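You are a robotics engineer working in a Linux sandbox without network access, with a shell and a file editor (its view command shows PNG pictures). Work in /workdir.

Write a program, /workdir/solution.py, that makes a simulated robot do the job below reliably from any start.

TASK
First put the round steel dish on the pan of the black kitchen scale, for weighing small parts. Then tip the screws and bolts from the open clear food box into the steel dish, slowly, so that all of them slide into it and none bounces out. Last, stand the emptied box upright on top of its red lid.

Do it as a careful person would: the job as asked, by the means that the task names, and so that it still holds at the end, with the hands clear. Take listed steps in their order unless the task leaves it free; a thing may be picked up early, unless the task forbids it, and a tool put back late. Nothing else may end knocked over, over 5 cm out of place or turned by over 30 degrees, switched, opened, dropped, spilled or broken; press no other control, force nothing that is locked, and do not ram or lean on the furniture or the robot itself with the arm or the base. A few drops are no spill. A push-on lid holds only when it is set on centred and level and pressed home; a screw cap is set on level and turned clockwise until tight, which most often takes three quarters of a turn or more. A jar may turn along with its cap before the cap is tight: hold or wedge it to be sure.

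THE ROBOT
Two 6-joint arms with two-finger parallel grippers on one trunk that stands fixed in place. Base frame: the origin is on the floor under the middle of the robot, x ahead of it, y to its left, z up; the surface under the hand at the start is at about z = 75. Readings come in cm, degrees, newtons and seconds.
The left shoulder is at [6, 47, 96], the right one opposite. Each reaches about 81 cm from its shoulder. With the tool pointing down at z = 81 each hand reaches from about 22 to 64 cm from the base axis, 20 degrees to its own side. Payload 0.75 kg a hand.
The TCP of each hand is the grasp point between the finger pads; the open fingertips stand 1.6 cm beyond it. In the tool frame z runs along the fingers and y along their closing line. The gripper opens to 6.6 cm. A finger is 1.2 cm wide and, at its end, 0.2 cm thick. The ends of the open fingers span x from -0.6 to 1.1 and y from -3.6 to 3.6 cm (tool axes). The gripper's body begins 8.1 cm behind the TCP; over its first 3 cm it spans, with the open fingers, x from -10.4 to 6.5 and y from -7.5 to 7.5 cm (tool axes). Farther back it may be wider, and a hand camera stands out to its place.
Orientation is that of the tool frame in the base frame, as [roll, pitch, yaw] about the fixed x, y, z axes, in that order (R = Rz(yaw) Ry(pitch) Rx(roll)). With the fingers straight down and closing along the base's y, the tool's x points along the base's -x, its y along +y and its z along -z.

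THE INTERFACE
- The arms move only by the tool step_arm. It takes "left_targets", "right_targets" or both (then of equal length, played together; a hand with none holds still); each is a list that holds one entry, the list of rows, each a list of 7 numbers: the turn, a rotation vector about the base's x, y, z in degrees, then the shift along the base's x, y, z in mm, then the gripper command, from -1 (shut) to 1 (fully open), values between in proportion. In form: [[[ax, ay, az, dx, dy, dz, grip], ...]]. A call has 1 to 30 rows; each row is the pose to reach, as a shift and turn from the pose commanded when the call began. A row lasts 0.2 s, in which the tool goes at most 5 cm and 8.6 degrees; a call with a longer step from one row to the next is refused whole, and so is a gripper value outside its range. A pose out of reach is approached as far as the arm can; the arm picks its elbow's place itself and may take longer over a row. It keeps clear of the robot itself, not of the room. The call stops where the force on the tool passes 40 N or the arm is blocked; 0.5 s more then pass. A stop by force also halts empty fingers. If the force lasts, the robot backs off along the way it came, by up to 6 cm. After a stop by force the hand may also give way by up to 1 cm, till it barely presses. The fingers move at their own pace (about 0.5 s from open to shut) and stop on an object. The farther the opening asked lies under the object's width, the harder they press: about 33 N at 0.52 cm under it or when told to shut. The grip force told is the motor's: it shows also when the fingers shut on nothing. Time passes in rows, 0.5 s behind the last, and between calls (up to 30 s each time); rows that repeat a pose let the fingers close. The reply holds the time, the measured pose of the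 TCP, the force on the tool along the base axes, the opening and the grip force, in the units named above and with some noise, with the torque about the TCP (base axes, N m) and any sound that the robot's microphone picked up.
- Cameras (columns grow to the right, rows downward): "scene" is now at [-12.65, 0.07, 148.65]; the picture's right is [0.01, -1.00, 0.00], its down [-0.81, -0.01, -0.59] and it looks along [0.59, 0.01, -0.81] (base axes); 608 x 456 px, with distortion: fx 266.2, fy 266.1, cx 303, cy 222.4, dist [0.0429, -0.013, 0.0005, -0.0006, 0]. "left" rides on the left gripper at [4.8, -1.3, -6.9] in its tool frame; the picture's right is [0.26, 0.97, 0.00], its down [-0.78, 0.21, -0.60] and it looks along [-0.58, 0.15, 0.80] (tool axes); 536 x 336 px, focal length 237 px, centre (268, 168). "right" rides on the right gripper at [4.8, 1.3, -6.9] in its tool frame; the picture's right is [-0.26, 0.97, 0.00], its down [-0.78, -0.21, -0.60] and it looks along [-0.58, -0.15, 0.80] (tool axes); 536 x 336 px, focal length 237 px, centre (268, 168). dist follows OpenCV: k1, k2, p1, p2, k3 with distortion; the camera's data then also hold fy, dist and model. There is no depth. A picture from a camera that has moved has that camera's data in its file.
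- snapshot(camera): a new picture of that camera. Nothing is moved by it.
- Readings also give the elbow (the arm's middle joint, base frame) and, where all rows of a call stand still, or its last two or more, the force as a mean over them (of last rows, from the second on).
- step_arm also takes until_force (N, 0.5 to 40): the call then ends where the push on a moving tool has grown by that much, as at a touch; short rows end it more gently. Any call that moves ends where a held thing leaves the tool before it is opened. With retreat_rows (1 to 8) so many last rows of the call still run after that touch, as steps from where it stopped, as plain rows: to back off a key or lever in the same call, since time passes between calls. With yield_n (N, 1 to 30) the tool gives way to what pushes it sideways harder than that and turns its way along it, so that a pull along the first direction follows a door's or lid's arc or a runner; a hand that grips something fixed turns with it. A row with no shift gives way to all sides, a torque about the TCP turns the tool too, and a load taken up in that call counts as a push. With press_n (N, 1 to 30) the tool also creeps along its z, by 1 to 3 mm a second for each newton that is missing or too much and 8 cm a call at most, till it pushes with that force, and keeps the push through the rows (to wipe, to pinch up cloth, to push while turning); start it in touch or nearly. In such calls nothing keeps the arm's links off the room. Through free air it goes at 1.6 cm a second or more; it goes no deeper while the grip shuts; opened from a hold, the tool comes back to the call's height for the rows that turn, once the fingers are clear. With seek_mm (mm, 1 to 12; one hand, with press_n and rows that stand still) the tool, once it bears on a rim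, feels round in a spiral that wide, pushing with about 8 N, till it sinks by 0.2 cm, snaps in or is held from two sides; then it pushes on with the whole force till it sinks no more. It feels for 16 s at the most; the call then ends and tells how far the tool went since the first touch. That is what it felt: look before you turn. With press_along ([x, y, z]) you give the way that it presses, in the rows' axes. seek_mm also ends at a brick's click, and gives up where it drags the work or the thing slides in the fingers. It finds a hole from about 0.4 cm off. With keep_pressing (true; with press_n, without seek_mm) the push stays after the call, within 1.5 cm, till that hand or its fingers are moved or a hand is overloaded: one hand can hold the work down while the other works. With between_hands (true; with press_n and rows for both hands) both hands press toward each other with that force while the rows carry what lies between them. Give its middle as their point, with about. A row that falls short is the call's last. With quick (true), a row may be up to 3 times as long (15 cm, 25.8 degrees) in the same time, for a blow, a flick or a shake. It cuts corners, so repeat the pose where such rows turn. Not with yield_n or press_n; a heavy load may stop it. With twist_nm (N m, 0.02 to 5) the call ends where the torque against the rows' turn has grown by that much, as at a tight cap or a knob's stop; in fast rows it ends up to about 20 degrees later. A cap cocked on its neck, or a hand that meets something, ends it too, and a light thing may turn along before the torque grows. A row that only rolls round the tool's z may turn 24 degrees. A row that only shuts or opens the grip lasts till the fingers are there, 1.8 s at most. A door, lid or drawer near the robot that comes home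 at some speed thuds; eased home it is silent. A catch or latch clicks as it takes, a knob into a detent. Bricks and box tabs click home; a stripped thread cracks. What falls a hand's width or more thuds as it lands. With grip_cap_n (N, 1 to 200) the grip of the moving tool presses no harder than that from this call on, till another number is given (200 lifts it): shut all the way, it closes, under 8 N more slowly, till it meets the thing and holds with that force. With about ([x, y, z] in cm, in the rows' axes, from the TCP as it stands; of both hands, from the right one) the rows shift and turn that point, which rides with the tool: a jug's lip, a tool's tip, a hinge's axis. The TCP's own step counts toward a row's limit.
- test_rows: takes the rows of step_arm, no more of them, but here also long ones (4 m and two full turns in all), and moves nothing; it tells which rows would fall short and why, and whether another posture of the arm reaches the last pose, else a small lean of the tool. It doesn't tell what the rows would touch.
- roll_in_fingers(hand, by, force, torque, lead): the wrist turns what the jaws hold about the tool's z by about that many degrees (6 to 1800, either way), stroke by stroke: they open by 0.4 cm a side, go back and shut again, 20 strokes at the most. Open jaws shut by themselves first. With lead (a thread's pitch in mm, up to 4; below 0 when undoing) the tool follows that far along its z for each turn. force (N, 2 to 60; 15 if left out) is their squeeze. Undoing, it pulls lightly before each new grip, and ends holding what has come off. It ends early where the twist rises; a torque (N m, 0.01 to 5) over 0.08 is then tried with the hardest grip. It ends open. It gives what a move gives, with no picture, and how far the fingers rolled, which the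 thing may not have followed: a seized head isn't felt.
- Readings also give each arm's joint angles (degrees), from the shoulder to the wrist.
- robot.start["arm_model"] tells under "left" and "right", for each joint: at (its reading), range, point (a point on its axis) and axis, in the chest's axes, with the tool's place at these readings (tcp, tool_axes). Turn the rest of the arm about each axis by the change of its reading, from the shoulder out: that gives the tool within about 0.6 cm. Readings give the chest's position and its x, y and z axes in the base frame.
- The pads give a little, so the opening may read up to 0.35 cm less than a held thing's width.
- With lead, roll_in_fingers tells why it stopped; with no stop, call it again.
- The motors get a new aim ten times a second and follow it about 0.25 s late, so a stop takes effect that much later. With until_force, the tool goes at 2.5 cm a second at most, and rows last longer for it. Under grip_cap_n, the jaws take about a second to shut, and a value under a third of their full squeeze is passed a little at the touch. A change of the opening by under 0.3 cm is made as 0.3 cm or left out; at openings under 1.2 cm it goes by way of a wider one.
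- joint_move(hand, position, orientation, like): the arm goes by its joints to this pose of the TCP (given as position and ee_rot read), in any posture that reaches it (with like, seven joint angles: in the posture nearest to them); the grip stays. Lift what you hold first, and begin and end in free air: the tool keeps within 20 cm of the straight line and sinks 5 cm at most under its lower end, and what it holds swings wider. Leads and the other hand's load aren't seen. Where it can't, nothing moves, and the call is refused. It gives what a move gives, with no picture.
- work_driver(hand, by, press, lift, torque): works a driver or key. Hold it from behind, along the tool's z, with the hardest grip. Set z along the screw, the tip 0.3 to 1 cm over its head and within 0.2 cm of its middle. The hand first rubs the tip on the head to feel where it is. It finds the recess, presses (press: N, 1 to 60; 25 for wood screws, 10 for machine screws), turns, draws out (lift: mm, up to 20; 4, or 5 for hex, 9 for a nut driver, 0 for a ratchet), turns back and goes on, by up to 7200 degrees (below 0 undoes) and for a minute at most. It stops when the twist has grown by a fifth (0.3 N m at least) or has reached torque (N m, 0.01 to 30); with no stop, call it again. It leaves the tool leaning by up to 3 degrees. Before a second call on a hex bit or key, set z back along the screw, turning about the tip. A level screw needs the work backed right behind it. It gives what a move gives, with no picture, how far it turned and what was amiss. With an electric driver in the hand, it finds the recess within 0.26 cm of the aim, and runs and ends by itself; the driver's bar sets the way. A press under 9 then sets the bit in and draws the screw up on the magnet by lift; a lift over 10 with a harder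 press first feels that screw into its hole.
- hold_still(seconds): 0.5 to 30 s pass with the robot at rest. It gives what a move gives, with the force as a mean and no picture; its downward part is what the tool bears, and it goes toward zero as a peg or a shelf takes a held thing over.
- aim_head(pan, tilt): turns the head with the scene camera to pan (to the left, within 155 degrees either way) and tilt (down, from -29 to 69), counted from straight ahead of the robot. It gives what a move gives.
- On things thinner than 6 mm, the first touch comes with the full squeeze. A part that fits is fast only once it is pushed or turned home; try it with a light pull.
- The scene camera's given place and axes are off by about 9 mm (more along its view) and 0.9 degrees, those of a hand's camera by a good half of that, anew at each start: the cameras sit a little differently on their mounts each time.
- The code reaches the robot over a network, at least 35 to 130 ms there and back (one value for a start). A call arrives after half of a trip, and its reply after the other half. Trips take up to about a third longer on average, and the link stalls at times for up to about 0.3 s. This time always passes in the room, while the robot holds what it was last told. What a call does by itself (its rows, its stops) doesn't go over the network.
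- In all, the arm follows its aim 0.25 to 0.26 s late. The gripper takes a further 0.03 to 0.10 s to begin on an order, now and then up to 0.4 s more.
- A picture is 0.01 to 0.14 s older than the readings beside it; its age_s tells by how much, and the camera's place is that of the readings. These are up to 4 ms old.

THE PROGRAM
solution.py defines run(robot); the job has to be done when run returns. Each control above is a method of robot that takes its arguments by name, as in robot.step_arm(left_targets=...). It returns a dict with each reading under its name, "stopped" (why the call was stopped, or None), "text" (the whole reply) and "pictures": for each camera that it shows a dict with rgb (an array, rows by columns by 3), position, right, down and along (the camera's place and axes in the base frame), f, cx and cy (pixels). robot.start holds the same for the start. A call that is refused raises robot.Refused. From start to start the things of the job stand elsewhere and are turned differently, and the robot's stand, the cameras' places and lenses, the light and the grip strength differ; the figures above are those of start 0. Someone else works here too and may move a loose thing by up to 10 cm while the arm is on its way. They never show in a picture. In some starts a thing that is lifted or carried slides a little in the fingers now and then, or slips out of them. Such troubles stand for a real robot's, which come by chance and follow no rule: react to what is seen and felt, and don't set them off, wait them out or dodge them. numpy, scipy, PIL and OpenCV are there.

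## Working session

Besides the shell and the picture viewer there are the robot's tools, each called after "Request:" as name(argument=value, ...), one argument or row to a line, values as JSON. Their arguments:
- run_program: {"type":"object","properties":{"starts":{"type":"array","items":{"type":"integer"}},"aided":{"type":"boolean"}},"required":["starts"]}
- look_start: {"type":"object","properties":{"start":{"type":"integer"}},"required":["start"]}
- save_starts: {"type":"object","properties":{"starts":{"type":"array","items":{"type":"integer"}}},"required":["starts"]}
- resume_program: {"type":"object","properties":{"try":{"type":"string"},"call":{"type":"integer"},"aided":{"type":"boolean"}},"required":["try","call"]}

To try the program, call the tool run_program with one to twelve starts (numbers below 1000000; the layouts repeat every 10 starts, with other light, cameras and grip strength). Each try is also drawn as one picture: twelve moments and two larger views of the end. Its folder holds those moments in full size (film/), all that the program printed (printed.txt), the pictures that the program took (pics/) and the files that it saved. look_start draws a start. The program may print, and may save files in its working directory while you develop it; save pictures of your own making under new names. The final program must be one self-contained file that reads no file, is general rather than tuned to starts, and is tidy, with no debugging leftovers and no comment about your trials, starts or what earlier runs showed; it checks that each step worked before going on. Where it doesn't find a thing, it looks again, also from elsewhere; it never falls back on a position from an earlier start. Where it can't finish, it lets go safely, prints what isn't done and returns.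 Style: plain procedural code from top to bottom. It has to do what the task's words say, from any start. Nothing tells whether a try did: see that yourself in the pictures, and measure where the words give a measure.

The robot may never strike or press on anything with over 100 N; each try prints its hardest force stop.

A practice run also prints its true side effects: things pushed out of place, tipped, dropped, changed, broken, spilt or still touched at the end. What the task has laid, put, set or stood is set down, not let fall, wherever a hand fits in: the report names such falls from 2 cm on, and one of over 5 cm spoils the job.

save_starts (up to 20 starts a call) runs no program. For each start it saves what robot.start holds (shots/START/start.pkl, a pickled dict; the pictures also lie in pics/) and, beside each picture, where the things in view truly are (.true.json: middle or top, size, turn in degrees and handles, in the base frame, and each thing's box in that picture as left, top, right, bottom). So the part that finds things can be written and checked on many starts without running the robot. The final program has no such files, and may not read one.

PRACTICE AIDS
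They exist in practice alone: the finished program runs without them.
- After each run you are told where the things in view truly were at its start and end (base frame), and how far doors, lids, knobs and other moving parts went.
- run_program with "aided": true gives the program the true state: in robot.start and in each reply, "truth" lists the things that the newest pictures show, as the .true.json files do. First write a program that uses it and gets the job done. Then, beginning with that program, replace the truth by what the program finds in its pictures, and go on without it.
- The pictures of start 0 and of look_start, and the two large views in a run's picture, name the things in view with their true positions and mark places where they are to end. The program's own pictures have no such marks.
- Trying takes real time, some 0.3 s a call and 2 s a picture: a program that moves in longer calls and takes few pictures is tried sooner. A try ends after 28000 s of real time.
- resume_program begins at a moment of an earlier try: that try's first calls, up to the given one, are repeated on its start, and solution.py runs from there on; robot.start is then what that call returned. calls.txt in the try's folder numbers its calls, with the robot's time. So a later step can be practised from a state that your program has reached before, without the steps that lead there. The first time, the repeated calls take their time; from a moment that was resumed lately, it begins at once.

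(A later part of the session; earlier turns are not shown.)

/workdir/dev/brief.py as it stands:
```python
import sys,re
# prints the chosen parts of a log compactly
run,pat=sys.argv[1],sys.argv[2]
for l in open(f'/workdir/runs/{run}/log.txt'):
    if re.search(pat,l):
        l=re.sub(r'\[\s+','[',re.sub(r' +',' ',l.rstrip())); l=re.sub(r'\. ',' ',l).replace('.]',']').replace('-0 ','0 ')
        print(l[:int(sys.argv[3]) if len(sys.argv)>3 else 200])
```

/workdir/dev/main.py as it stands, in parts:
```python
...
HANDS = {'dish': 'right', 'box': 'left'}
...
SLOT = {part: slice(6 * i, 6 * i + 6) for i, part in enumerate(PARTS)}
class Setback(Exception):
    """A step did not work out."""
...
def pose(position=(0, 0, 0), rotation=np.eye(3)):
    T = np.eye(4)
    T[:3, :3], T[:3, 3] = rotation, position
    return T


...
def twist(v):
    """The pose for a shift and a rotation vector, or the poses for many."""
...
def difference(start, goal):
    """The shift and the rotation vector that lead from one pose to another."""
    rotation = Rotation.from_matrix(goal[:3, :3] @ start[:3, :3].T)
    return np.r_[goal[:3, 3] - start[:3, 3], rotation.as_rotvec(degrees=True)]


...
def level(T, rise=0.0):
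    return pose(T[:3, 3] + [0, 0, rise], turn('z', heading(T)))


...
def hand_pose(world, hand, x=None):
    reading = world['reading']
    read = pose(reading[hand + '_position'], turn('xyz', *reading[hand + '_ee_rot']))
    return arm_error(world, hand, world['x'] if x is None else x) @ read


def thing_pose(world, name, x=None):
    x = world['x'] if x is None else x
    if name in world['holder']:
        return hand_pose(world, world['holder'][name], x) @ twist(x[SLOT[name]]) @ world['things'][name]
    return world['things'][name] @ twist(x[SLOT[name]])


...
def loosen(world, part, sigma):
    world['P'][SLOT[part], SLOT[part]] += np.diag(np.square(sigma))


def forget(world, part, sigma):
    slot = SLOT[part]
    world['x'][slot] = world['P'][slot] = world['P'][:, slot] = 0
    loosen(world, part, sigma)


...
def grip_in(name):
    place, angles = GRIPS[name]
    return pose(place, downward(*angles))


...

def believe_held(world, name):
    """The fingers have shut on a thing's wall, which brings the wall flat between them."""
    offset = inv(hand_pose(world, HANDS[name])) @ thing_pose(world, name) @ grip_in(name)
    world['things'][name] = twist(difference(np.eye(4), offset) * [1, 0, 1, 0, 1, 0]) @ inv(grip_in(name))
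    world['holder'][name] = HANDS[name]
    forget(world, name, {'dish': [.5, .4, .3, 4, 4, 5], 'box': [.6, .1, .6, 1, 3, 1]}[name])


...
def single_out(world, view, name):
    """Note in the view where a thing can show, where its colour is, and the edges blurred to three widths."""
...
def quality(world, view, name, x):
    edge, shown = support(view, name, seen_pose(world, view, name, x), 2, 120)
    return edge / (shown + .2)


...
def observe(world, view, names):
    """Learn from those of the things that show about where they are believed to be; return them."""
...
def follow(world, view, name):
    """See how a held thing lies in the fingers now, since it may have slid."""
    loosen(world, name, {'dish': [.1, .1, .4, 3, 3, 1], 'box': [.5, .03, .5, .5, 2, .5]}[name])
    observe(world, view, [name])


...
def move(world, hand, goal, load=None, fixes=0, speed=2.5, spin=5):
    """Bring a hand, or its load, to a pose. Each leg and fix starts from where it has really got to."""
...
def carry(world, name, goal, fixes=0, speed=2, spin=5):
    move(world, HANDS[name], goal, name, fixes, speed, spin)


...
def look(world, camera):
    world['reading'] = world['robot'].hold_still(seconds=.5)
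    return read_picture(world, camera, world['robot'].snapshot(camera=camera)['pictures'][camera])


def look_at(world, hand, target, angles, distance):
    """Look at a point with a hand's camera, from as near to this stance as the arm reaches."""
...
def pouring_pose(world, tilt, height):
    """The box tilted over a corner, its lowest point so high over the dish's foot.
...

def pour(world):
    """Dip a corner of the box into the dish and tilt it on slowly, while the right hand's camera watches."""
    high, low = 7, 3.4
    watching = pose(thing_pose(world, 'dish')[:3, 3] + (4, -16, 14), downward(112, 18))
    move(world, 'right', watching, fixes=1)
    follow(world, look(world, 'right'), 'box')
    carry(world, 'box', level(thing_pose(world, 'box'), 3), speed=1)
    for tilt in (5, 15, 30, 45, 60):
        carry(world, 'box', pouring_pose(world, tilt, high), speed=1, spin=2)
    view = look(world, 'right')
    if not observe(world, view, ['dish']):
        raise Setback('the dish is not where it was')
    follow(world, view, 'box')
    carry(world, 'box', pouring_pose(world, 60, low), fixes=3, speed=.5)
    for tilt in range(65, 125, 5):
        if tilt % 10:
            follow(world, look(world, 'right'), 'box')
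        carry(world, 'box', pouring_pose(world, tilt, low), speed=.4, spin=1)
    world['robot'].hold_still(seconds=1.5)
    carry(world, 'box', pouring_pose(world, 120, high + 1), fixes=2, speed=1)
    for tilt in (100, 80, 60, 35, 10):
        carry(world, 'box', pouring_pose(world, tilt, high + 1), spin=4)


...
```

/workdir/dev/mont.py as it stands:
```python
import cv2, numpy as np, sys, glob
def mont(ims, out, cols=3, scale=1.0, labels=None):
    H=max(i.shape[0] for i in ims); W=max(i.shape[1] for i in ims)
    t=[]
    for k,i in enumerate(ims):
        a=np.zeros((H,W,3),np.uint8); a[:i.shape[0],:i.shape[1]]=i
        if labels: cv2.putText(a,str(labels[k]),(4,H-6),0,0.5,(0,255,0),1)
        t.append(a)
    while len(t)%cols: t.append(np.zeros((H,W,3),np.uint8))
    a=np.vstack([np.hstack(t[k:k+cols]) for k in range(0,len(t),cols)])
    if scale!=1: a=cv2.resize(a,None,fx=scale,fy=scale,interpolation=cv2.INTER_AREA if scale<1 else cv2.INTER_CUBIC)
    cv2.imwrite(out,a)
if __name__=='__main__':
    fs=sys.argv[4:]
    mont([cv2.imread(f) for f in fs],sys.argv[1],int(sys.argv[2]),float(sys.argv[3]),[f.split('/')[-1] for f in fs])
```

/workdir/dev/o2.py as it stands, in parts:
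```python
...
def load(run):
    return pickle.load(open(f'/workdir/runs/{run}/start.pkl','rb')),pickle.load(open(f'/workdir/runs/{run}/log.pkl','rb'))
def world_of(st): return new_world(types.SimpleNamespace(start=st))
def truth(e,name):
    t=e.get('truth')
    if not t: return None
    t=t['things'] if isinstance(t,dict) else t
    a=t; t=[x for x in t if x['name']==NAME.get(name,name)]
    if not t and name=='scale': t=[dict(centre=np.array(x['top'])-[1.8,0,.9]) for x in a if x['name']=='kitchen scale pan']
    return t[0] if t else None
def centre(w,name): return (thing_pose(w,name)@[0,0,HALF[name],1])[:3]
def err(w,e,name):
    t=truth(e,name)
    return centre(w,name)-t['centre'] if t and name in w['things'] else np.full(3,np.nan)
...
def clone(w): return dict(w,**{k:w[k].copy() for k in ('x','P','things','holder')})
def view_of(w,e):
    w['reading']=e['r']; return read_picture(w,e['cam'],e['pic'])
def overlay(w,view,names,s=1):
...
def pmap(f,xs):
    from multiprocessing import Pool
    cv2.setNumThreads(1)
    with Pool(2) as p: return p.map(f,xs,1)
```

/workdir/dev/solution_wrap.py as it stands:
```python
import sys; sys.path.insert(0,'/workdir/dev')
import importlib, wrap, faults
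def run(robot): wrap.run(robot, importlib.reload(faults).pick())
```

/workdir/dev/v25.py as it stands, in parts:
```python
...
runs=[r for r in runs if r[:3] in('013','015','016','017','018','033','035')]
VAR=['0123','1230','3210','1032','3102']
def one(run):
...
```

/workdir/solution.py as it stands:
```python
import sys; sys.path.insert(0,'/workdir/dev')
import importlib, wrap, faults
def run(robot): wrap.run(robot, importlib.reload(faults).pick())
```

View /workdir/m.png

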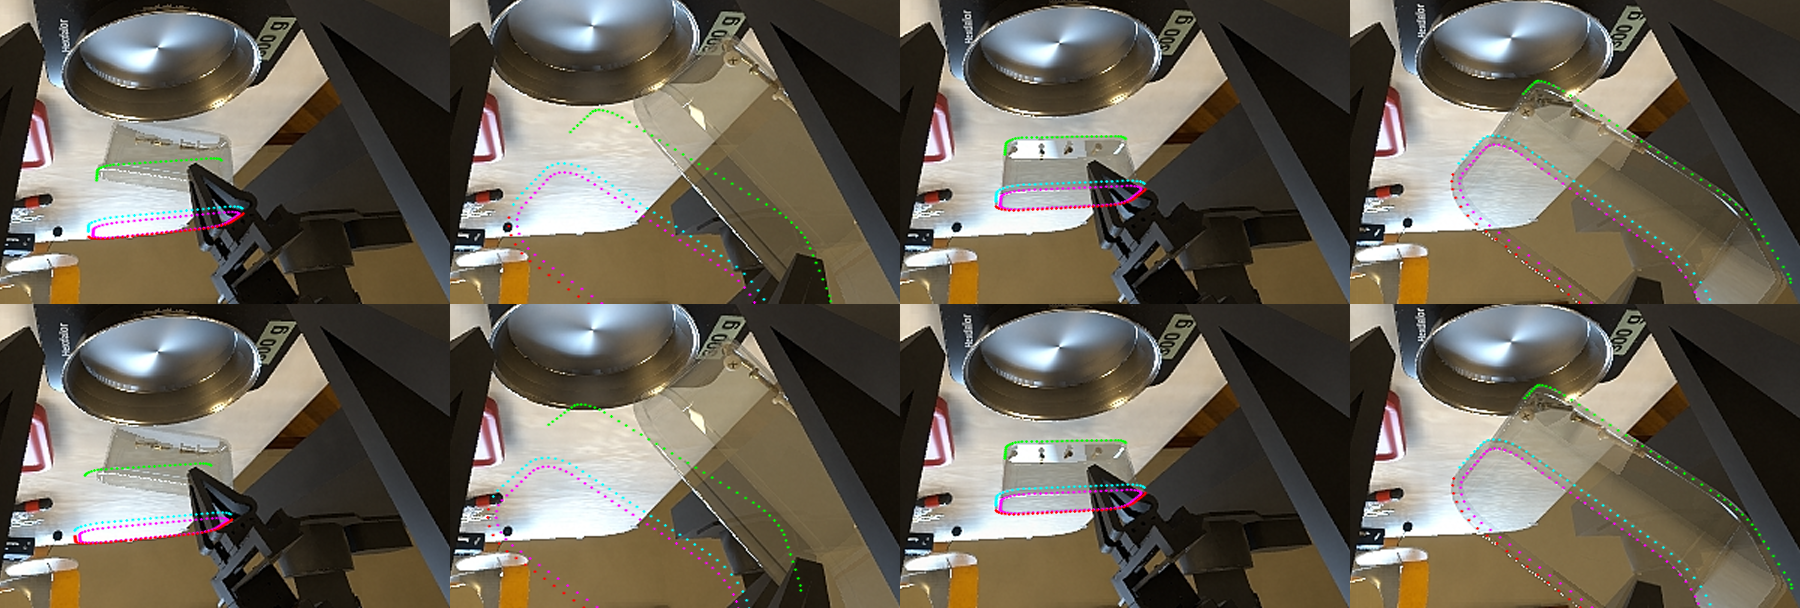

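```bash
cd /workdir; export OMP_NUM_THREADS=1; cat > dev/v29.py <<'E'
import sys,glob; sys.path.insert(0,'/workdir/dev')
from o2 import *
import main as M
runs=[r for r,_ in pickle.load(open('/workdir/dev/v25.pkl','rb'))]
def corner(w): return (thing_pose(w,'box')@[6.2,2.8,0,1])[:3]
def inject(w,drop,rot):
    # the belief lags behind a slide: it is higher, and turned back about the fingertips
    H=hand_pose(w,'left'); g=H[:3,:3].T@[0,0,-1]; g[1]=0
    S=pose(drop*g)@pose((0,0,1))@twist([0,0,0,0,rot,0])@pose((0,0,-1))
    w['things']['box']=inv(S)@twist(w['x'][SLOT['box']])@w['things']['box']; w['x'][SLOT['box']]=0
def f_now(w,v): follow(w,v,'box')
def f_wide(w,v): loosen(w,'box',[.6,.03,.7,.5,4,.5]); observe(w,v,['box'])
V={'now':f_now,'wide':f_wide}
def one(run):
    st,L=load(run); P=[e for e in L if e['tag'].startswith('pour') and 'box' in e['w']['holder']]; I=[e for e in L if e['tag'].startswith('is_empty')]
    if len(P)<8 or not I: return None
    res={}
    for key,e in(('first',P[0]),('60',P[1]),('85',P[4]),('above',I[0])):
        w0=world_of(st); w0.update({k:x.copy() for k,x in e['w'].items()}); v=view_of(w0,e)
        if key=='60': observe(w0,v,['dish'])
        if key=='above':
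            follow(w0,v,'box'); forget(w0,'box',[.6,.1,.6,1,3,1]) if 0 else loosen(w0,'box',[.6,.1,.6,1,3,1])
        t=truth(e,'box')
        if not t: continue
        for k,f in V.items():
            for inj in((0,0),(1,9)):
                w=clone(w0); inject(w,*inj); b=centre(w,'box')-t['centre']; f(w,v)
                T=thing_pose(w,'box')
                res[key,k,inj]=(centre(w,'box')-t['centre'],np.degrees(np.arccos(T[2,2]))-t['tilt'],corner(w),quality(w,v,'box',w['x']),b)
    return run,res
if __name__=='__main__':
    R=[r for r in pmap(one,runs) if r]; pickle.dump(R,open('/workdir/dev/v29.pkl','wb'))
    for k in R[0][1]:
        X=[(r[k],r[k[0],'now',(0,0)]) for _,r in R if k in r]
        e=np.array([x[0][0] for x in X]); d=np.array([norm(x[0][2]-x[1][2]) for x in X]); q=np.array([x[0][3] for x in X])
        print(k,len(X),'z err mean %.2f max %.2f'%(e[:,2].mean(),e[:,2].max()),'| err %.2f'%norm(e,axis=1).mean(),'| corner vs plain: >1: %d >2: %d'%((d>1).sum(),(d>2).sum()),'| seen',(q>.17).sum())
E
time python3 dev/v29.py
```

```text
('first', 'now', (0, 0)) 35 z err mean 0.32 max 1.90 | err 0.54 | corner vs plain: >1: 0 >2: 0 | seen 35
('first', 'now', (1, 9)) 35 z err mean 0.94 max 3.74 | err 1.14 | corner vs plain: >1: 8 >2: 8 | seen 35
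('first', 'wide', (0, 0)) 35 z err mean 0.35 max 2.23 | err 0.57 | corner vs plain: >1: 2 >2: 2 | seen 35
('first', 'wide', (1, 9)) 35 z err mean 0.87 max 2.65 | err 1.10 | corner vs plain: >1: 8 >2: 8 | seen 35
('60', 'now', (0, 0)) 35 z err mean 0.11 max 0.41 | err 0.37 | corner vs plain: >1: 0 >2: 0 | seen 33
('60', 'now', (1, 9)) 35 z err mean 0.29 max 1.30 | err 0.66 | corner vs plain: >1: 9 >2: 4 | seen 13
('60', 'wide', (0, 0)) 35 z err mean 0.14 max 0.43 | err 0.39 | corner vs plain: >1: 0 >2: 0 | seen 34
('60', 'wide', (1, 9)) 35 z err mean 0.15 max 1.15 | err 0.42 | corner vs plain: >1: 1 >2: 1 | seen 32
('85', 'now', (0, 0)) 35 z err mean -0.02 max 0.31 | err 0.43 | corner vs plain: >1: 0 >2: 0 | seen 31
('85', 'now', (1, 9)) 35 z err mean 0.02 max 0.50 | err 0.54 | corner vs plain: >1: 1 >2: 0 | seen 26
('85', 'wide', (0, 0)) 35 z err mean -0.02 max 0.33 | err 0.44 | corner vs plain: >1: 0 >2: 0 | seen 31
('85', 'wide', (1, 9)) 35 z err mean 0.06 max 0.64 | err 0.49 | corner vs plain: >1: 2 >2: 0 | seen 32
('above', 'now', (0, 0)) 35 z err mean 0.09 max 0.47 | err 0.46 | corner vs plain: >1: 0 >2: 0 | seen 35
('above', 'now', (1, 9)) 35 z err mean 0.17 max 0.58 | err 0.45 | corner vs plain: >1: 0 >2: 0 | seen 35
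('above', 'wide', (0, 0)) 35 z err mean 0.09 max 0.50 | err 0.46 | corner vs plain: >1: 0 >2: 0 | seen 35
('above', 'wide', (1, 9)) 35 z err mean 0.15 max 0.50 | err 0.45 | corner vs plain: >1: 0 >2: 0 | seen 35
real	2m48.512s
user	5m22.697s
sys	0m4.251s
```

```bash
cd /workdir; export OMP_NUM_THREADS=1; python3 - <<'E'
s=open('dev/main.py').read()
def rep(a,b):
    global s
    assert s.count(a)==1,a
    s=s.replace(a,b)
rep('''def believe_held(world, name):
    """The fingers have shut on a thing's wall, which brings the wall flat between them."""
    offset = inv(hand_pose(world, HANDS[name])) @ thing_pose(world, name) @ grip_in(name)
    world['things'][name] = twist(difference(np.eye(4), offset) * [1, 0, 1, 0, 1, 0]) @ inv(grip_in(name))
''','''def grip_offset(world, name):
    """The shift and turn, in the tool's axes, by which a thing lies off its proper place in the fingers."""
    return difference(np.eye(4), inv(hand_pose(world, HANDS[name])) @ thing_pose(world, name) @ grip_in(name))


def believe_held(world, name):
    """The fingers have shut on a thing's wall, which brings the wall flat between them."""
    world['things'][name] = twist(grip_offset(world, name) * [1, 0, 1, 0, 1, 0]) @ inv(grip_in(name))
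''')
rep('''    loosen(world, name, {'dish': [.1, .1, .4, 3, 3, 1], 'box': [.5, .03, .5, .5, 2, .5]}[name])
    observe(world, view, [name])
''','''    before = world['P'].copy()
    loosen(world, name, {'dish': [.1, .1, .4, 3, 3, 1], 'box': [.6, .03, .7, .5, 4, .5]}[name])
    if not observe(world, view, [name]):
        world['P'] = before
''')
rep('''def pour(world):
''','''def check_hold(world, view):
    """A box that has slid far towards the fingertips is not poured from; it has to be taken anew."""
    follow(world, view, 'box')
    if grip_offset(world, 'box')[2] > 1.3:
        raise Setback('the box has slid too far in the fingers')


def pour(world):
''')
rep('''    high, low = 7, 3.4
''','''    high, low = 8, 3.4
    check_hold(world, look_at(world, 'right', thing_pose(world, 'box')[:3, 3], (100, 30, 0), 36))
''')
rep('''    follow(world, look(world, 'right'), 'box')
    carry(world, 'box', level(thing''','''    carry(world, 'box', level(thing''')
rep('''    follow(world, view, 'box')
    carry(world, 'box', pouring_pose(world, 60, low)''','''    check_hold(world, view)
    carry(world, 'box', pouring_pose(world, 60, low)''')
s=s.replace('high + 1)','high)')
open('dev/main.py','w').write(s)
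E
awk 'length>112' dev/main.py; diff dev/main_v5.py dev/main.py | grep -c '^>'; cmp solution.py dev/solution_wrap.py
```

```text
31
```

Request:
run_program(
  starts=[90,93,99],
  aided=true,
)

```text
start 90: the program ran to its end; ended at 294 s after 187 calls; force stops 0; side effects: none; picture: runs/036_start90/film.png
truly, at the start (base frame, cm): steel parts dish middle [36.4, -27.5, 77.1], turned -144.0 degrees; kitchen scale pan top [41.8, -1.0, 76.8], turned -90.0 degrees; food box middle [38.0, 18.0, 78.0], turned 0.0 degrees; steel bolt middle [38.3, 19.2, 75.6], turned -90.0 degrees; brass bolt middle [35.2, 19.2, 75.6], turned -90.0 degrees; nylon wing screw middle [41.0, 18.0, 75.7], turned -90.0 degrees; nylon wing screw middle [32.6, 17.1, 75.7], turned -90.0 degrees; lid middle [57.0, 19.9, 76.3], turned -90.0 degrees; kitchen scale tare button middle [31.4, -6.5, 76.9], slid to -0.0 (shut 0.0, open 0.2); kitchen scale middle [40.0, -1.0, 75.9], turned -90.0 degrees; pliers middle [55.8, -21.7, 75.8], turned -118.0 degrees
truly, at the end (base frame, cm): steel parts dish middle [41.4, -0.9, 78.9], turned -144.0 degrees; kitchen scale pan top [41.8, -1.0, 76.8], turned -90.0 degrees; food box middle [57.1, 19.6, 80.1], turned -91.0 degrees; steel bolt middle [43.5, 3.4, 78.7], turned 145.0 degrees; brass bolt middle [44.4, 3.3, 78.4], turned -85.0 degrees; nylon wing screw middle [44.5, 4.0, 79.7], turned -100.0 degrees; nylon wing screw middle [42.0, 2.1, 78.5], turned 152.0 degrees; lid middle [57.0, 19.9, 76.3], turned -90.0 degrees; foam repair panel middle [55.0, -43.5, 75.8], turned -76.0 degrees; kitchen scale tare button middle [31.4, -6.5, 76.9], slid to -0.0 (shut 0.0, open 0.2)
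truly, parts that move: kitchen scale tare button slides from 0 (shut) to 2 (open) mm: -0 at the start, -0 to -0 on the way, -0 at the end; servo tester knob turns from -120 (shut) to 120 (open) degrees: -120 at the start, -120 to -120 on the way, -120 at the end; servo tester power button slides from 0 (shut) to 2 (open) mm: -0 at the start, -0 to -0 on the way, -0 at the end; servo arm turns from -60 (shut) to 60 (open) degrees: -60 at the start, -60 to -60 on the way, -60 at the end; compartment box lid turns from 0 (shut) to 181 (open) degrees: 181 at the start, 181 to 181 on the way, 181 at the end
scenario None
Done.

start 93: the program ran to its end; ended at 316 s after 190 calls; force stops 0; side effects: none; picture: runs/036_start93/film.png
truly, at the start (base frame, cm): steel parts dish middle [25.6, -19.9, 77.1], turned -93.0 degrees; kitchen scale pan top [36.8, 9.0, 76.8], turned -90.0 degrees; food box middle [33.0, 28.0, 78.0], turned 0.0 degrees; steel bolt middle [33.3, 29.2, 75.6], turned -90.0 degrees; brass bolt middle [30.2, 29.2, 75.6], turned -90.0 degrees; nylon wing screw middle [36.0, 28.0, 75.7], turned -90.0 degrees; nylon wing screw middle [27.6, 27.1, 75.7], turned -90.0 degrees; lid middle [52.0, 29.9, 76.3], turned -90.0 degrees; kitchen scale middle [35.0, 9.0, 75.9], turned -90.0 degrees; kitchen scale tare button middle [26.4, 3.5, 76.9], slid to -0.0 (shut 0.0, open 0.2); pliers middle [50.8, -11.7, 75.8], turned -118.0 degrees; foam repair panel middle [50.0, -33.5, 75.8], turned -76.0 degrees
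truly, at the end (base frame, cm): steel parts dish middle [36.2, 8.5, 78.9], turned -88.0 degrees; kitchen scale pan top [36.8, 9.0, 76.8], turned -90.0 degrees; food box middle [52.0, 29.7, 80.0], turned -91.0 degrees; steel bolt middle [36.3, 10.4, 78.5], turned 97.0 degrees; brass bolt middle [38.7, 10.3, 78.4], turned 112.0 degrees; nylon wing screw middle [34.5, 8.5, 78.5], turned 177.0 degrees; nylon wing screw middle [40.2, 12.3, 78.5], turned 167.0 degrees; lid middle [52.0, 29.9, 76.3], turned -90.0 degrees; foam repair panel middle [50.0, -33.5, 75.8], turned -76.0 degrees; cleaning rag middle [51.7, -56.8, 75.3], its own corners [[43.9, -44.7, 75.3], [39.6, -63.9, 75.3], [58.9, -68.3, 75.4], [63.3, -49.1, 75.3]], 100% lying open; kitchen scale middle [35.0, 9.0, 75.9], turned -90.0 degrees
truly, parts that move: kitchen scale tare button slides from 0 (shut) to 2 (open) mm: -0 at the start, -0 to -0 on the way, -0 at the end; servo tester knob turns from -120 (shut) to 120 (open) degrees: -120 at the start, -120 to -120 on the way, -120 at the end; servo tester power button slides from 0 (shut) to 2 (open) mm: -0 at the start, -0 to -0 on the way, -0 at the end; servo arm turns from -60 (shut) to 60 (open) degrees: -60 at the start, -60 to -60 on the way, -60 at the end; compartment box lid turns from 0 (shut) to 181 (open) degrees: 181 at the start, 181 to 181 on the way, 181 at the end
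scenario None
Done.

start 99: the program ran to its end; ended at 292 s after 182 calls; force stops 0; side effects: none; picture: runs/036_start99/film.png
truly, at the start (base frame, cm): steel parts dish middle [28.9, -25.9, 77.1], turned -179.0 degrees; kitchen scale pan top [36.8, -1.0, 76.8], turned -90.0 degrees; food box middle [33.0, 18.0, 78.0], turned 0.0 degrees; steel bolt middle [33.3, 19.2, 75.6], turned -90.0 degrees; brass bolt middle [30.2, 19.2, 75.6], turned -90.0 degrees; nylon wing screw middle [36.0, 18.0, 75.7], turned -90.0 degrees; nylon wing screw middle [27.6, 17.1, 75.7], turned -90.0 degrees; lid middle [52.0, 19.9, 76.3], turned -90.0 degrees; kitchen scale tare button middle [26.4, -6.5, 76.9], slid to -0.0 (shut 0.0, open 0.2); kitchen scale middle [35.0, -1.0, 75.9], turned -90.0 degrees; pliers middle [50.8, -21.7, 75.8], turned -118.0 degrees; servo tester power button middle [67.2, -14.1, 77.8], slid to -0.0 (shut 0.0, open 0.2); servo tester knob middle [68.1, -19.1, 78.6], turned to -120.0 degrees (shut -120.0, open 120.0)
truly, at the end (base frame, cm): steel parts dish middle [36.7, -0.8, 78.9], turned 179.0 degrees; kitchen scale pan top [36.8, -1.0, 76.8], turned -90.0 degrees; food box middle [52.2, 19.7, 80.1], turned -91.0 degrees; steel bolt middle [34.1, 3.7, 78.5], turned 135.0 degrees; brass bolt middle [39.7, 1.6, 78.5], turned -42.0 degrees; nylon wing screw middle [38.7, 3.9, 78.5], turned 37.0 degrees; nylon wing screw middle [32.4, -1.3, 78.5], turned -12.0 degrees; lid middle [52.0, 19.9, 76.3], turned -90.0 degrees; foam repair panel middle [50.0, -43.5, 75.8], turned -76.0 degrees; cross screwdriver middle [60.5, 55.6, 75.7], turned 120.0 degrees; pliers middle [50.8, -21.7, 75.8], turned -118.0 degrees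; kitchen scale tare button middle [26.4, -6.5, 76.9], slid to -0.0 (shut 0.0, open 0.2)
truly, parts that move: kitchen scale tare button slides from 0 (shut) to 2 (open) mm: -0 at the start, -0 to -0 on the way, -0 at the end; servo tester power button slides from 0 (shut) to 2 (open) mm: -0 at the start, -0 to -0 on the way, -0 at the end; servo tester knob turns from -120 (shut) to 120 (open) degrees: -120 at the start, -120 to -120 on the way, -120 at the end; servo arm turns from -60 (shut) to 60 (open) degrees: -60 at the start, -60 to -60 on the way, -60 at the end; compartment box lid turns from 0 (shut) to 181 (open) degrees: 181 at the start, 181 to 181 on the way, 181 at the end
scenario None
Done.
```

```bash
cd /workdir; export OMP_NUM_THREADS=1; cat > dev/v30.py <<'E'
import sys,glob; sys.path.insert(0,'/workdir/dev')
from o2 import *
T=[]
for run in sys.argv[1:]:
    st,L=load(run); P=[e for e in L if e['tag'].startswith('pour')]; row=[]
    for e in P[:2]:
        w=world_of(st); w.update(e['after']); v=view_of(w,e); row.append(overlay(w,v,['box']))
        print(run,grip_offset(w,'box'),round(quality(w,single_out(w,v,'box') or v,'box',w['x']),2),err(w,e,'box'),'R',hand_pose(w,'right')[:3,3],'L',hand_pose(w,'left')[:3,3])
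    T.append(np.vstack(row))
cv2.imwrite('/workdir/m.png',np.hstack(T))
E
python3 dev/v30.py 036_start90 036_start93 036_start99
```

```text
036_start90 [-0.11  0.01 -0.2   0.69  0.71 -0.31] 0.44 [ 0.01 -0.09  0.07] R [39.03 -2.01 97.53] L [35.56 13.53 84.17]
036_start90 [-0.11  0.02 -0.14  0.6   0.63 -0.36] 0.24 [-0.13 -0.02  0.1 ] R [ 44.74 -17.06  90.52] L [36.83 -5.01 95.96]
036_start93 [0.58 0.   0.71 0.15 5.21 0.19] 0.35 [ 0.17  0.03 -0.11] R [34.76  7.01 97.87] L [31.13 23.86 84.17]
036_start93 [ 0.89 -0.    0.55  0.55  4.71  0.13] 0.19 [-0.19 -0.1  -0.19] R [39.97 -7.66 91.18] L [32.77  4.92 97.02]
036_start99 [-0.33  0.02  0.24  0.7   0.39 -0.33] 0.32 [ 0.35  0.3  -0.1 ] R [34.47 -2.07 97.88] L [30.75 13.84 84.23]
036_start99 [ 0.01  0.04 -0.01  0.89 -0.39 -0.37] 0.17 [ 0.21  0.41 -0.09] R [ 40.81 -16.7   90.72] L [32.38 -4.53 96.47]
```

View /workdir/m.png

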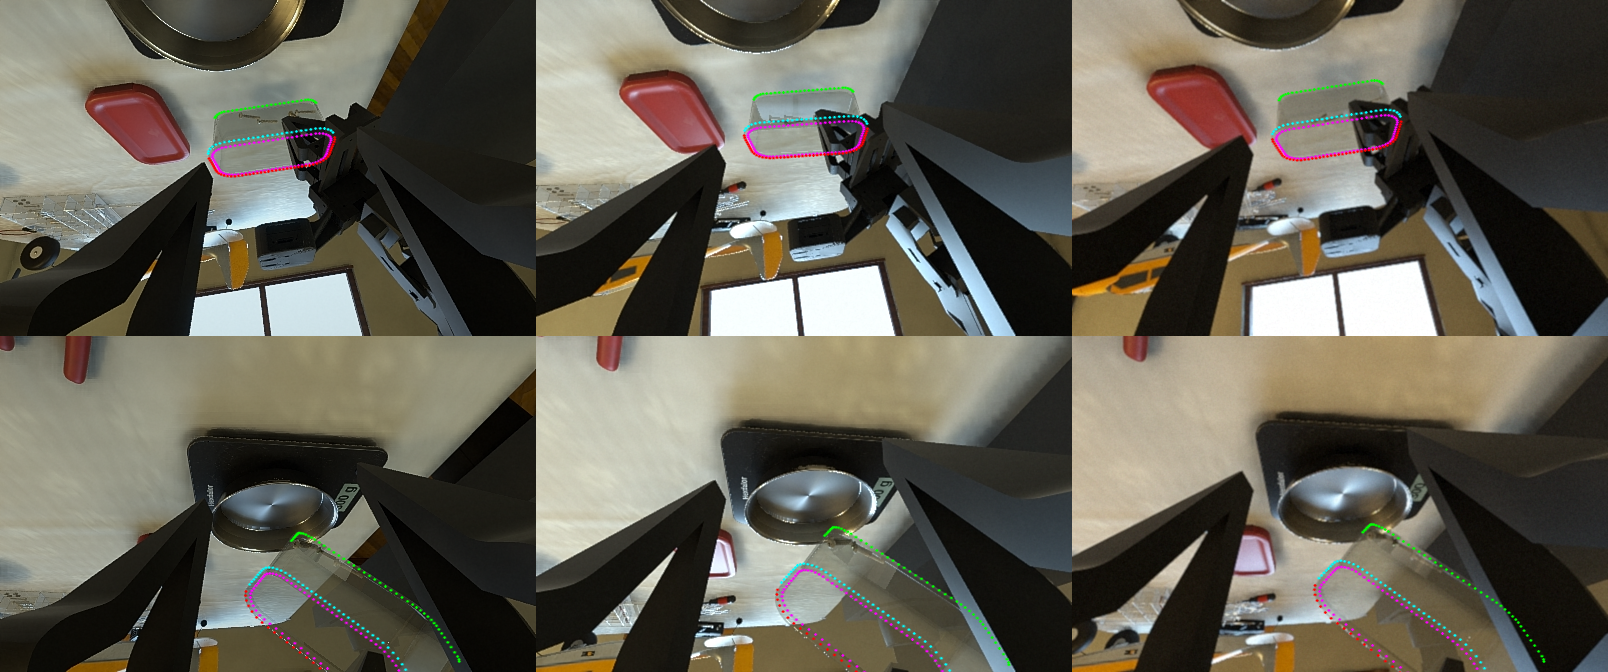

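```bash
cd /workdir; python3 - <<'E'
import pickle,numpy as np
R=pickle.load(open('dev/v29.pkl','rb'))
for k in('60','85'): print(k,np.sort([round(r[k,'wide',(0,0)][3],2) for _,r in R]))
E
for s in 90 93 99; do python3 dev/brief.py 036_start$s "observe \[.*\] b[-0-9]* \|" 32 | tr '\n' ';' | sed "s/observe//g; s/| box[^;]*//g"; echo; done
```

```text
60 [0.16 0.17 0.18 0.18 0.19 0.19 0.2  0.2  0.2  0.21 0.21 0.21 0.21 0.21
 0.22 0.22 0.23 0.23 0.23 0.23 0.23 0.24 0.24 0.24 0.25 0.25 0.26 0.26
 0.27 0.28 0.28 0.29 0.3  0.31 0.35]
85 [0.15 0.16 0.16 0.17 0.2  0.2  0.2  0.2  0.21 0.21 0.21 0.21 0.21 0.22
 0.22 0.22 0.22 0.22 0.22 0.23 0.23 0.23 0.23 0.23 0.23 0.23 0.24 0.25
 0.25 0.25 0.26 0.28 0.28 0.29 0.32]
  ['box'] b45 ;  ['box'] b31 ;  ['box'] b27 ;  ['box'] b26 ;  ['box'] b29 ;  ['box'] b27 ;  ['box'] b25 ;  ['box'] b28 ;  ['box'] b40 ;  ['box'] b38 ;
  ['box'] b34 ;  ['box'] b27 ;  ['box'] b24 ;  ['box'] b25 ;  ['box'] b23 ;  ['box'] b24 ;  ['box'] b20 ;  ['box'] b21 ;  ['box'] b39 ;  ['box'] b30 ;
  ['box'] b33 ;  ['box'] b22 ;  ['box'] b19 ;  ['box'] b24 ;  ['box'] b22 ;  ['box'] b19 ;  ['box'] b23 ;  ['box'] b18 ;  ['box'] b28 ;  ['box'] b33 ;
```

```bash
cd /workdir; export OMP_NUM_THREADS=1; python3 - <<'E'
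s=open('dev/v25.py').read()
s=s.replace("VAR=['0123','1230','3210','1032','3102']","VAR=['0123']").replace('v25','v31')
open('dev/v31.py','w').write(s)
E
cat >> dev/faults.py <<'E'
def shallow(d):
    """the first grip on the box is made d cm too high, unknown to the program"""
    def tw(M):
        og=M.set_grip; S=[1]
        def set_grip(w,h,c):
            if S and h=='left' and c==-1:
                S.pop(); print('FAULT shallow'); w['things']['box']=M.pose((0,0,d))@w['things']['box']
                M.move(w,h,M.pose((0,0,d))@M.hand_pose(w,h),fixes=2,speed=1)
            og(w,h,c)
        M.set_grip=set_grip
    return tw
E
echo '{"91":"shallow(1.9)","92":"shallow(1.2)"}' > dev/plan.json; (python3 dev/v31.py > /tmp/v31.out 2>&1 &)
```

```text
(no output)
```

Request:
run_program(
  starts=[91,92,94,95,96,97,98],
  aided=true,
)

```text
start 91: the program ran to its end; ended at 387 s after 238 calls; force stops 0; side effects: none; picture: runs/037_start91/film.png
truly, at the start (base frame, cm): steel parts dish middle [33.8, -27.7, 77.1], turned 20.0 degrees; kitchen scale pan top [41.8, -1.0, 76.8], turned -90.0 degrees; food box middle [38.0, 18.0, 78.0], turned 0.0 degrees; steel bolt middle [38.3, 19.2, 75.6], turned -90.0 degrees; brass bolt middle [35.2, 19.2, 75.6], turned -90.0 degrees; nylon wing screw middle [41.0, 18.0, 75.7], turned -90.0 degrees; nylon wing screw middle [32.6, 17.1, 75.7], turned -90.0 degrees; lid middle [57.0, 19.9, 76.3], turned -90.0 degrees; kitchen scale tare button middle [31.4, -6.5, 76.9], slid to -0.0 (shut 0.0, open 0.2); kitchen scale middle [40.0, -1.0, 75.9], turned -90.0 degrees
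truly, at the end (base frame, cm): steel parts dish middle [41.4, -0.9, 78.9], turned 25.0 degrees; kitchen scale pan top [41.8, -1.0, 76.8], turned -90.0 degrees; food box middle [57.8, 20.3, 80.2], turned -89.0 degrees; steel bolt middle [42.3, 2.7, 79.7], turned -104.0 degrees; brass bolt middle [43.6, 4.0, 79.2], turned -93.0 degrees; nylon wing screw middle [42.0, 4.7, 78.5], turned -92.0 degrees; lid middle [57.0, 19.9, 76.3], turned -90.0 degrees; foam repair panel middle [55.0, -43.5, 75.8], turned -76.0 degrees; kitchen scale tare button middle [31.4, -6.5, 76.9], slid to -0.0 (shut 0.0, open 0.2)
truly, parts that move: kitchen scale tare button slides from 0 (shut) to 2 (open) mm: -0 at the start, -0 to -0 on the way, -0 at the end; servo tester power button slides from 0 (shut) to 2 (open) mm: -0 at the start, -0 to -0 on the way, -0 at the end; servo tester knob turns from -120 (shut) to 120 (open) degrees: -120 at the start, -120 to -120 on the way, -120 at the end; servo arm turns from -60 (shut) to 60 (open) degrees: -60 at the start, -60 to -60 on the way, -60 at the end; compartment box lid turns from 0 (shut) to 181 (open) degrees: 181 at the start, 181 to 181 on the way, 181 at the end
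scenario shallow(1.9)
FAULT shallow
Setback: the box has slid too far in the fingers
Done.

start 92: the program ran to its end; ended at 380 s after 227 calls; force stops 0; side effects: none; picture: runs/037_start92/film.png
truly, at the start (base frame, cm): steel parts dish middle [35.2, -29.0, 77.1], turned 86.0 degrees; kitchen scale pan top [36.8, 4.0, 76.8], turned -90.0 degrees; food box middle [33.0, 23.0, 78.0], turned 0.0 degrees; steel bolt middle [33.3, 24.2, 75.6], turned -90.0 degrees; brass bolt middle [30.2, 24.2, 75.6], turned -90.0 degrees; nylon wing screw middle [36.0, 23.0, 75.7], turned -90.0 degrees; nylon wing screw middle [27.6, 22.1, 75.7], turned -90.0 degrees; lid middle [52.0, 24.9, 76.3], turned -90.0 degrees; kitchen scale middle [35.0, 4.0, 75.9], turned -90.0 degrees; kitchen scale tare button middle [26.4, -1.5, 76.9], slid to -0.0 (shut 0.0, open 0.2); pliers middle [50.8, -16.7, 75.8], turned -118.0 degrees
truly, at the end (base frame, cm): steel parts dish middle [36.1, 4.0, 78.9], turned 92.0 degrees; kitchen scale pan top [36.8, 4.0, 76.8], turned -90.0 degrees; food box middle [52.1, 24.7, 79.8], turned -90.0 degrees; steel bolt middle [40.4, 0.8, 78.5], turned 150.0 degrees; brass bolt middle [32.8, 6.6, 78.5], turned 35.0 degrees; nylon wing screw middle [41.1, 4.8, 78.5], turned 153.0 degrees; nylon wing screw middle [38.9, 7.3, 78.5], turned -140.0 degrees; lid middle [52.0, 24.9, 76.3], turned -90.0 degrees; foam repair panel middle [50.0, -38.5, 75.8], turned -76.0 degrees
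truly, parts that move: kitchen scale tare button slides from 0 (shut) to 2 (open) mm: -0 at the start, -0 to -0 on the way, -0 at the end; servo tester knob turns from -120 (shut) to 120 (open) degrees: -120 at the start, -120 to -120 on the way, -120 at the end; servo tester power button slides from 0 (shut) to 2 (open) mm: -0 at the start, -0 to -0 on the way, -0 at the end; servo arm turns from -60 (shut) to 60 (open) degrees: -60 at the start, -60 to -60 on the way, -60 at the end; compartment box lid turns from 0 (shut) to 181 (open) degrees: 181 at the start, 181 to 181 on the way, 181 at the end
scenario shallow(1.2)
FAULT shallow
Setback: the box has slid too far in the fingers
Done.

start 94: the program ran to its end; ended at 317 s after 198 calls; force stops 0; side effects: none; picture: runs/037_start94/film.png
truly, at the start (base frame, cm): steel parts dish middle [37.8, -21.3, 77.1], turned -121.0 degrees; kitchen scale pan top [41.8, -1.0, 76.8], turned -90.0 degrees; food box middle [38.0, 18.0, 78.0], turned 0.0 degrees; steel bolt middle [38.3, 19.2, 75.6], turned -90.0 degrees; brass bolt middle [35.2, 19.2, 75.6], turned -90.0 degrees; nylon wing screw middle [41.0, 18.0, 75.7], turned -90.0 degrees; nylon wing screw middle [32.6, 17.1, 75.7], turned -90.0 degrees; lid middle [57.0, 19.9, 76.3], turned -90.0 degrees; kitchen scale tare button middle [31.4, -6.5, 76.9], slid to -0.0 (shut 0.0, open 0.2); kitchen scale middle [40.0, -1.0, 75.9], turned -90.0 degrees
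truly, at the end (base frame, cm): steel parts dish middle [41.1, -1.1, 78.9], turned -111.0 degrees; kitchen scale pan top [41.8, -1.0, 76.8], turned -90.0 degrees; food box middle [57.0, 19.7, 80.1], turned -92.0 degrees; steel bolt middle [46.7, -1.0, 78.5], turned -7.0 degrees; brass bolt middle [40.1, 3.8, 78.5], turned -51.0 degrees; nylon wing screw middle [41.1, 3.1, 78.5], turned -25.0 degrees; nylon wing screw middle [43.4, -2.7, 78.5], turned -94.0 degrees; lid middle [57.0, 19.9, 76.3], turned -90.0 degrees; foam repair panel middle [55.0, -43.5, 75.8], turned -76.0 degrees; kitchen scale tare button middle [31.4, -6.5, 76.9], slid to -0.0 (shut 0.0, open 0.2)
truly, parts that move: kitchen scale tare button slides from 0 (shut) to 2 (open) mm: -0 at the start, -0 to -0 on the way, -0 at the end; servo tester power button slides from 0 (shut) to 2 (open) mm: -0 at the start, -0 to -0 on the way, -0 at the end; servo tester knob turns from -120 (shut) to 120 (open) degrees: -120 at the start, -120 to -120 on the way, -120 at the end; servo arm turns from -60 (shut) to 60 (open) degrees: -60 at the start, -60 to -60 on the way, -60 at the end; compartment box lid turns from 0 (shut) to 181 (open) degrees: 181 at the start, 181 to 181 on the way, 181 at the end
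scenario None
Done.

start 95: the program ran to its end; ended at 307 s after 186 calls; force stops 0; side effects: none; picture: runs/037_start95/film.png
truly, at the start (base frame, cm): steel parts dish middle [32.2, -20.5, 77.1], turned -62.0 degrees; kitchen scale pan top [36.8, 4.0, 76.8], turned -90.0 degrees; food box middle [33.0, 23.0, 78.0], turned 0.0 degrees; steel bolt middle [33.3, 24.2, 75.6], turned -90.0 degrees; brass bolt middle [30.2, 24.2, 75.6], turned -90.0 degrees; nylon wing screw middle [36.0, 23.0, 75.7], turned -90.0 degrees; nylon wing screw middle [27.6, 22.1, 75.7], turned -90.0 degrees; lid middle [52.0, 24.9, 76.3], turned -90.0 degrees; kitchen scale tare button middle [26.4, -1.5, 76.9], slid to -0.0 (shut 0.0, open 0.2); kitchen scale middle [35.0, 4.0, 75.9], turned -90.0 degrees; pliers middle [50.8, -16.7, 75.8], turned -118.0 degrees; foam repair panel middle [50.0, -38.5, 75.8], turned -76.0 degrees; servo tester power button middle [67.2, -9.1, 77.8], slid to -0.0 (shut 0.0, open 0.2); servo tester knob middle [68.1, -14.1, 78.6], turned to -120.0 degrees (shut -120.0, open 120.0)
truly, at the end (base frame, cm): steel parts dish middle [36.2, 3.9, 78.9], turned -57.0 degrees; kitchen scale pan top [36.8, 4.0, 76.8], turned -90.0 degrees; food box middle [52.2, 24.7, 80.0], turned -90.0 degrees; steel bolt middle [35.9, 7.7, 78.5], turned 110.0 degrees; brass bolt middle [36.9, 6.0, 78.5], turned -20.0 degrees; nylon wing screw middle [38.0, 7.4, 79.7], turned 159.0 degrees; nylon wing screw middle [30.6, 3.7, 78.5], turned -174.0 degrees; lid middle [52.0, 25.0, 76.3], turned -90.0 degrees; foam repair panel middle [50.0, -38.5, 75.8], turned -76.0 degrees
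truly, parts that move: kitchen scale tare button slides from 0 (shut) to 2 (open) mm: -0 at the start, -0 to -0 on the way, -0 at the end; servo tester power button slides from 0 (shut) to 2 (open) mm: -0 at the start, -0 to -0 on the way, -0 at the end; servo tester knob turns from -120 (shut) to 120 (open) degrees: -120 at the start, -120 to -120 on the way, -120 at the end; servo arm turns from -60 (shut) to 60 (open) degrees: -60 at the start, -60 to -60 on the way, -60 at the end; compartment box lid turns from 0 (shut) to 181 (open) degrees: 181 at the start, 181 to 181 on the way, 181 at the end
scenario None
Done.

start 96: the program ran to its end; ended at 308 s after 183 calls; force stops 0; side effects: none; picture: runs/037_start96/film.png
truly, at the start (base frame, cm): steel parts dish middle [33.6, -28.5, 77.1], turned 33.0 degrees; kitchen scale pan top [41.8, -1.0, 76.8], turned -90.0 degrees; food box middle [38.0, 18.0, 78.0], turned 0.0 degrees; steel bolt middle [38.3, 19.2, 75.6], turned -90.0 degrees; brass bolt middle [35.2, 19.2, 75.6], turned -90.0 degrees; nylon wing screw middle [41.0, 18.0, 75.7], turned -90.0 degrees; nylon wing screw middle [32.6, 17.1, 75.7], turned -90.0 degrees; lid middle [57.0, 19.9, 76.3], turned -90.0 degrees; kitchen scale tare button middle [31.4, -6.5, 76.9], slid to -0.0 (shut 0.0, open 0.2); kitchen scale middle [40.0, -1.0, 75.9], turned -90.0 degrees; pliers middle [55.8, -21.7, 75.8], turned -118.0 degrees; foam repair panel middle [55.0, -43.5, 75.8], turned -76.0 degrees
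truly, at the end (base frame, cm): steel parts dish middle [41.6, -0.7, 78.9], turned 35.0 degrees; kitchen scale pan top [41.8, -1.0, 76.8], turned -90.0 degrees; food box middle [57.0, 19.9, 80.1], turned -91.0 degrees; steel bolt middle [40.4, 3.7, 78.5], turned -32.0 degrees; brass bolt middle [44.3, 4.1, 78.5], turned -76.0 degrees; nylon wing screw middle [37.9, 3.3, 78.5], turned -43.0 degrees; nylon wing screw middle [46.5, -3.7, 78.5], turned 141.0 degrees; lid middle [57.0, 19.9, 76.3], turned -90.0 degrees; foam repair panel middle [55.0, -43.5, 75.8], turned -76.0 degrees; kitchen scale tare button middle [31.4, -6.5, 76.9], slid to -0.0 (shut 0.0, open 0.2)
truly, parts that move: kitchen scale tare button slides from 0 (shut) to 2 (open) mm: -0 at the start, -0 to -0 on the way, -0 at the end; servo tester knob turns from -120 (shut) to 120 (open) degrees: -120 at the start, -120 to -120 on the way, -120 at the end; servo tester power button slides from 0 (shut) to 2 (open) mm: -0 at the start, -0 to -0 on the way, -0 at the end; servo arm turns from -60 (shut) to 60 (open) degrees: -60 at the start, -60 to -60 on the way, -60 at the end; compartment box lid turns from 0 (shut) to 181 (open) degrees: 181 at the start, 181 to 181 on the way, 181 at the end
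scenario None
Done.

start 97: the program ran to its end; ended at 317 s after 185 calls; force stops 0; side effects: none; picture: runs/037_start97/film.png
truly, at the start (base frame, cm): steel parts dish middle [38.0, -27.2, 77.1], turned -119.0 degrees; kitchen scale pan top [41.8, -1.0, 76.8], turned -90.0 degrees; food box middle [38.0, 18.0, 78.0], turned 0.0 degrees; steel bolt middle [38.3, 19.2, 75.6], turned -90.0 degrees; brass bolt middle [35.2, 19.2, 75.6], turned -90.0 degrees; nylon wing screw middle [41.0, 18.0, 75.7], turned -90.0 degrees; nylon wing screw middle [32.6, 17.1, 75.7], turned -90.0 degrees; lid middle [57.0, 19.9, 76.3], turned -90.0 degrees; kitchen scale tare button middle [31.4, -6.5, 76.9], slid to -0.0 (shut 0.0, open 0.2); kitchen scale middle [40.0, -1.0, 75.9], turned -90.0 degrees; pliers middle [55.8, -21.7, 75.8], turned -118.0 degrees
truly, at the end (base frame, cm): steel parts dish middle [42.1, -0.6, 78.9], turned -123.0 degrees; kitchen scale pan top [41.8, -1.0, 76.8], turned -90.0 degrees; food box middle [57.9, 20.0, 80.2], turned -88.0 degrees; steel bolt middle [45.5, 4.5, 79.6], turned 26.0 degrees; brass bolt middle [44.8, 3.5, 78.4], turned -8.0 degrees; nylon wing screw middle [45.6, 1.7, 78.5], turned -112.0 degrees; nylon wing screw middle [42.8, 3.5, 78.5], turned 176.0 degrees; lid middle [57.1, 19.9, 76.3], turned -90.0 degrees; foam repair panel middle [55.0, -43.5, 75.8], turned -76.0 degrees; kitchen scale tare button middle [31.4, -6.5, 76.9], slid to -0.0 (shut 0.0, open 0.2)
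truly, parts that move: kitchen scale tare button slides from 0 (shut) to 2 (open) mm: -0 at the start, -0 to -0 on the way, -0 at the end; servo tester power button slides from 0 (shut) to 2 (open) mm: -0 at the start, -0 to -0 on the way, -0 at the end; servo tester knob turns from -120 (shut) to 120 (open) degrees: -120 at the start, -120 to -120 on the way, -120 at the end; servo arm turns from -60 (shut) to 60 (open) degrees: -60 at the start, -60 to -60 on the way, -60 at the end; compartment box lid turns from 0 (shut) to 181 (open) degrees: 181 at the start, 181 to 181 on the way, 181 at the end
scenario None
Done.

start 98: the program ran to its end; ended at 297 s after 179 calls; force stops 0; side effects: none; picture: runs/037_start98/film.png
truly, at the start (base frame, cm): steel parts dish middle [29.0, -30.3, 77.1], turned -134.0 degrees; kitchen scale pan top [36.8, 4.0, 76.8], turned -90.0 degrees; food box middle [33.0, 23.0, 78.0], turned 0.0 degrees; steel bolt middle [33.3, 24.2, 75.6], turned -90.0 degrees; brass bolt middle [30.2, 24.2, 75.6], turned -90.0 degrees; nylon wing screw middle [36.0, 23.0, 75.7], turned -90.0 degrees; nylon wing screw middle [27.6, 22.1, 75.7], turned -90.0 degrees; lid middle [52.0, 24.9, 76.3], turned -90.0 degrees; kitchen scale middle [35.0, 4.0, 75.9], turned -90.0 degrees; kitchen scale tare button middle [26.4, -1.5, 76.9], slid to -0.0 (shut 0.0, open 0.2); pliers middle [50.8, -16.7, 75.8], turned -118.0 degrees
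truly, at the end (base frame, cm): steel parts dish middle [36.9, 4.3, 78.9], turned -129.0 degrees; kitchen scale pan top [36.8, 4.0, 76.8], turned -90.0 degrees; food box middle [52.3, 24.6, 80.1], turned -90.0 degrees; steel bolt middle [38.7, 8.3, 78.7], turned -107.0 degrees; brass bolt middle [39.4, 8.2, 78.4], turned 148.0 degrees; nylon wing screw middle [41.1, 1.3, 78.5], turned -37.0 degrees; nylon wing screw middle [39.9, 3.3, 78.5], turned -121.0 degrees; lid middle [52.0, 24.9, 76.3], turned -90.0 degrees; foam repair panel middle [50.0, -38.5, 75.8], turned -76.0 degrees
truly, parts that move: kitchen scale tare button slides from 0 (shut) to 2 (open) mm: -0 at the start, -0 to -0 on the way, -0 at the end; servo tester power button slides from 0 (shut) to 2 (open) mm: -0 at the start, -0 to -0 on the way, -0 at the end; servo tester knob turns from -120 (shut) to 120 (open) degrees: -120 at the start, -120 to -120 on the way, -120 at the end; compartment box lid turns from 0 (shut) to 181 (open) degrees: 181 at the start, 181 to 181 on the way, 181 at the end
scenario None
Done.
```

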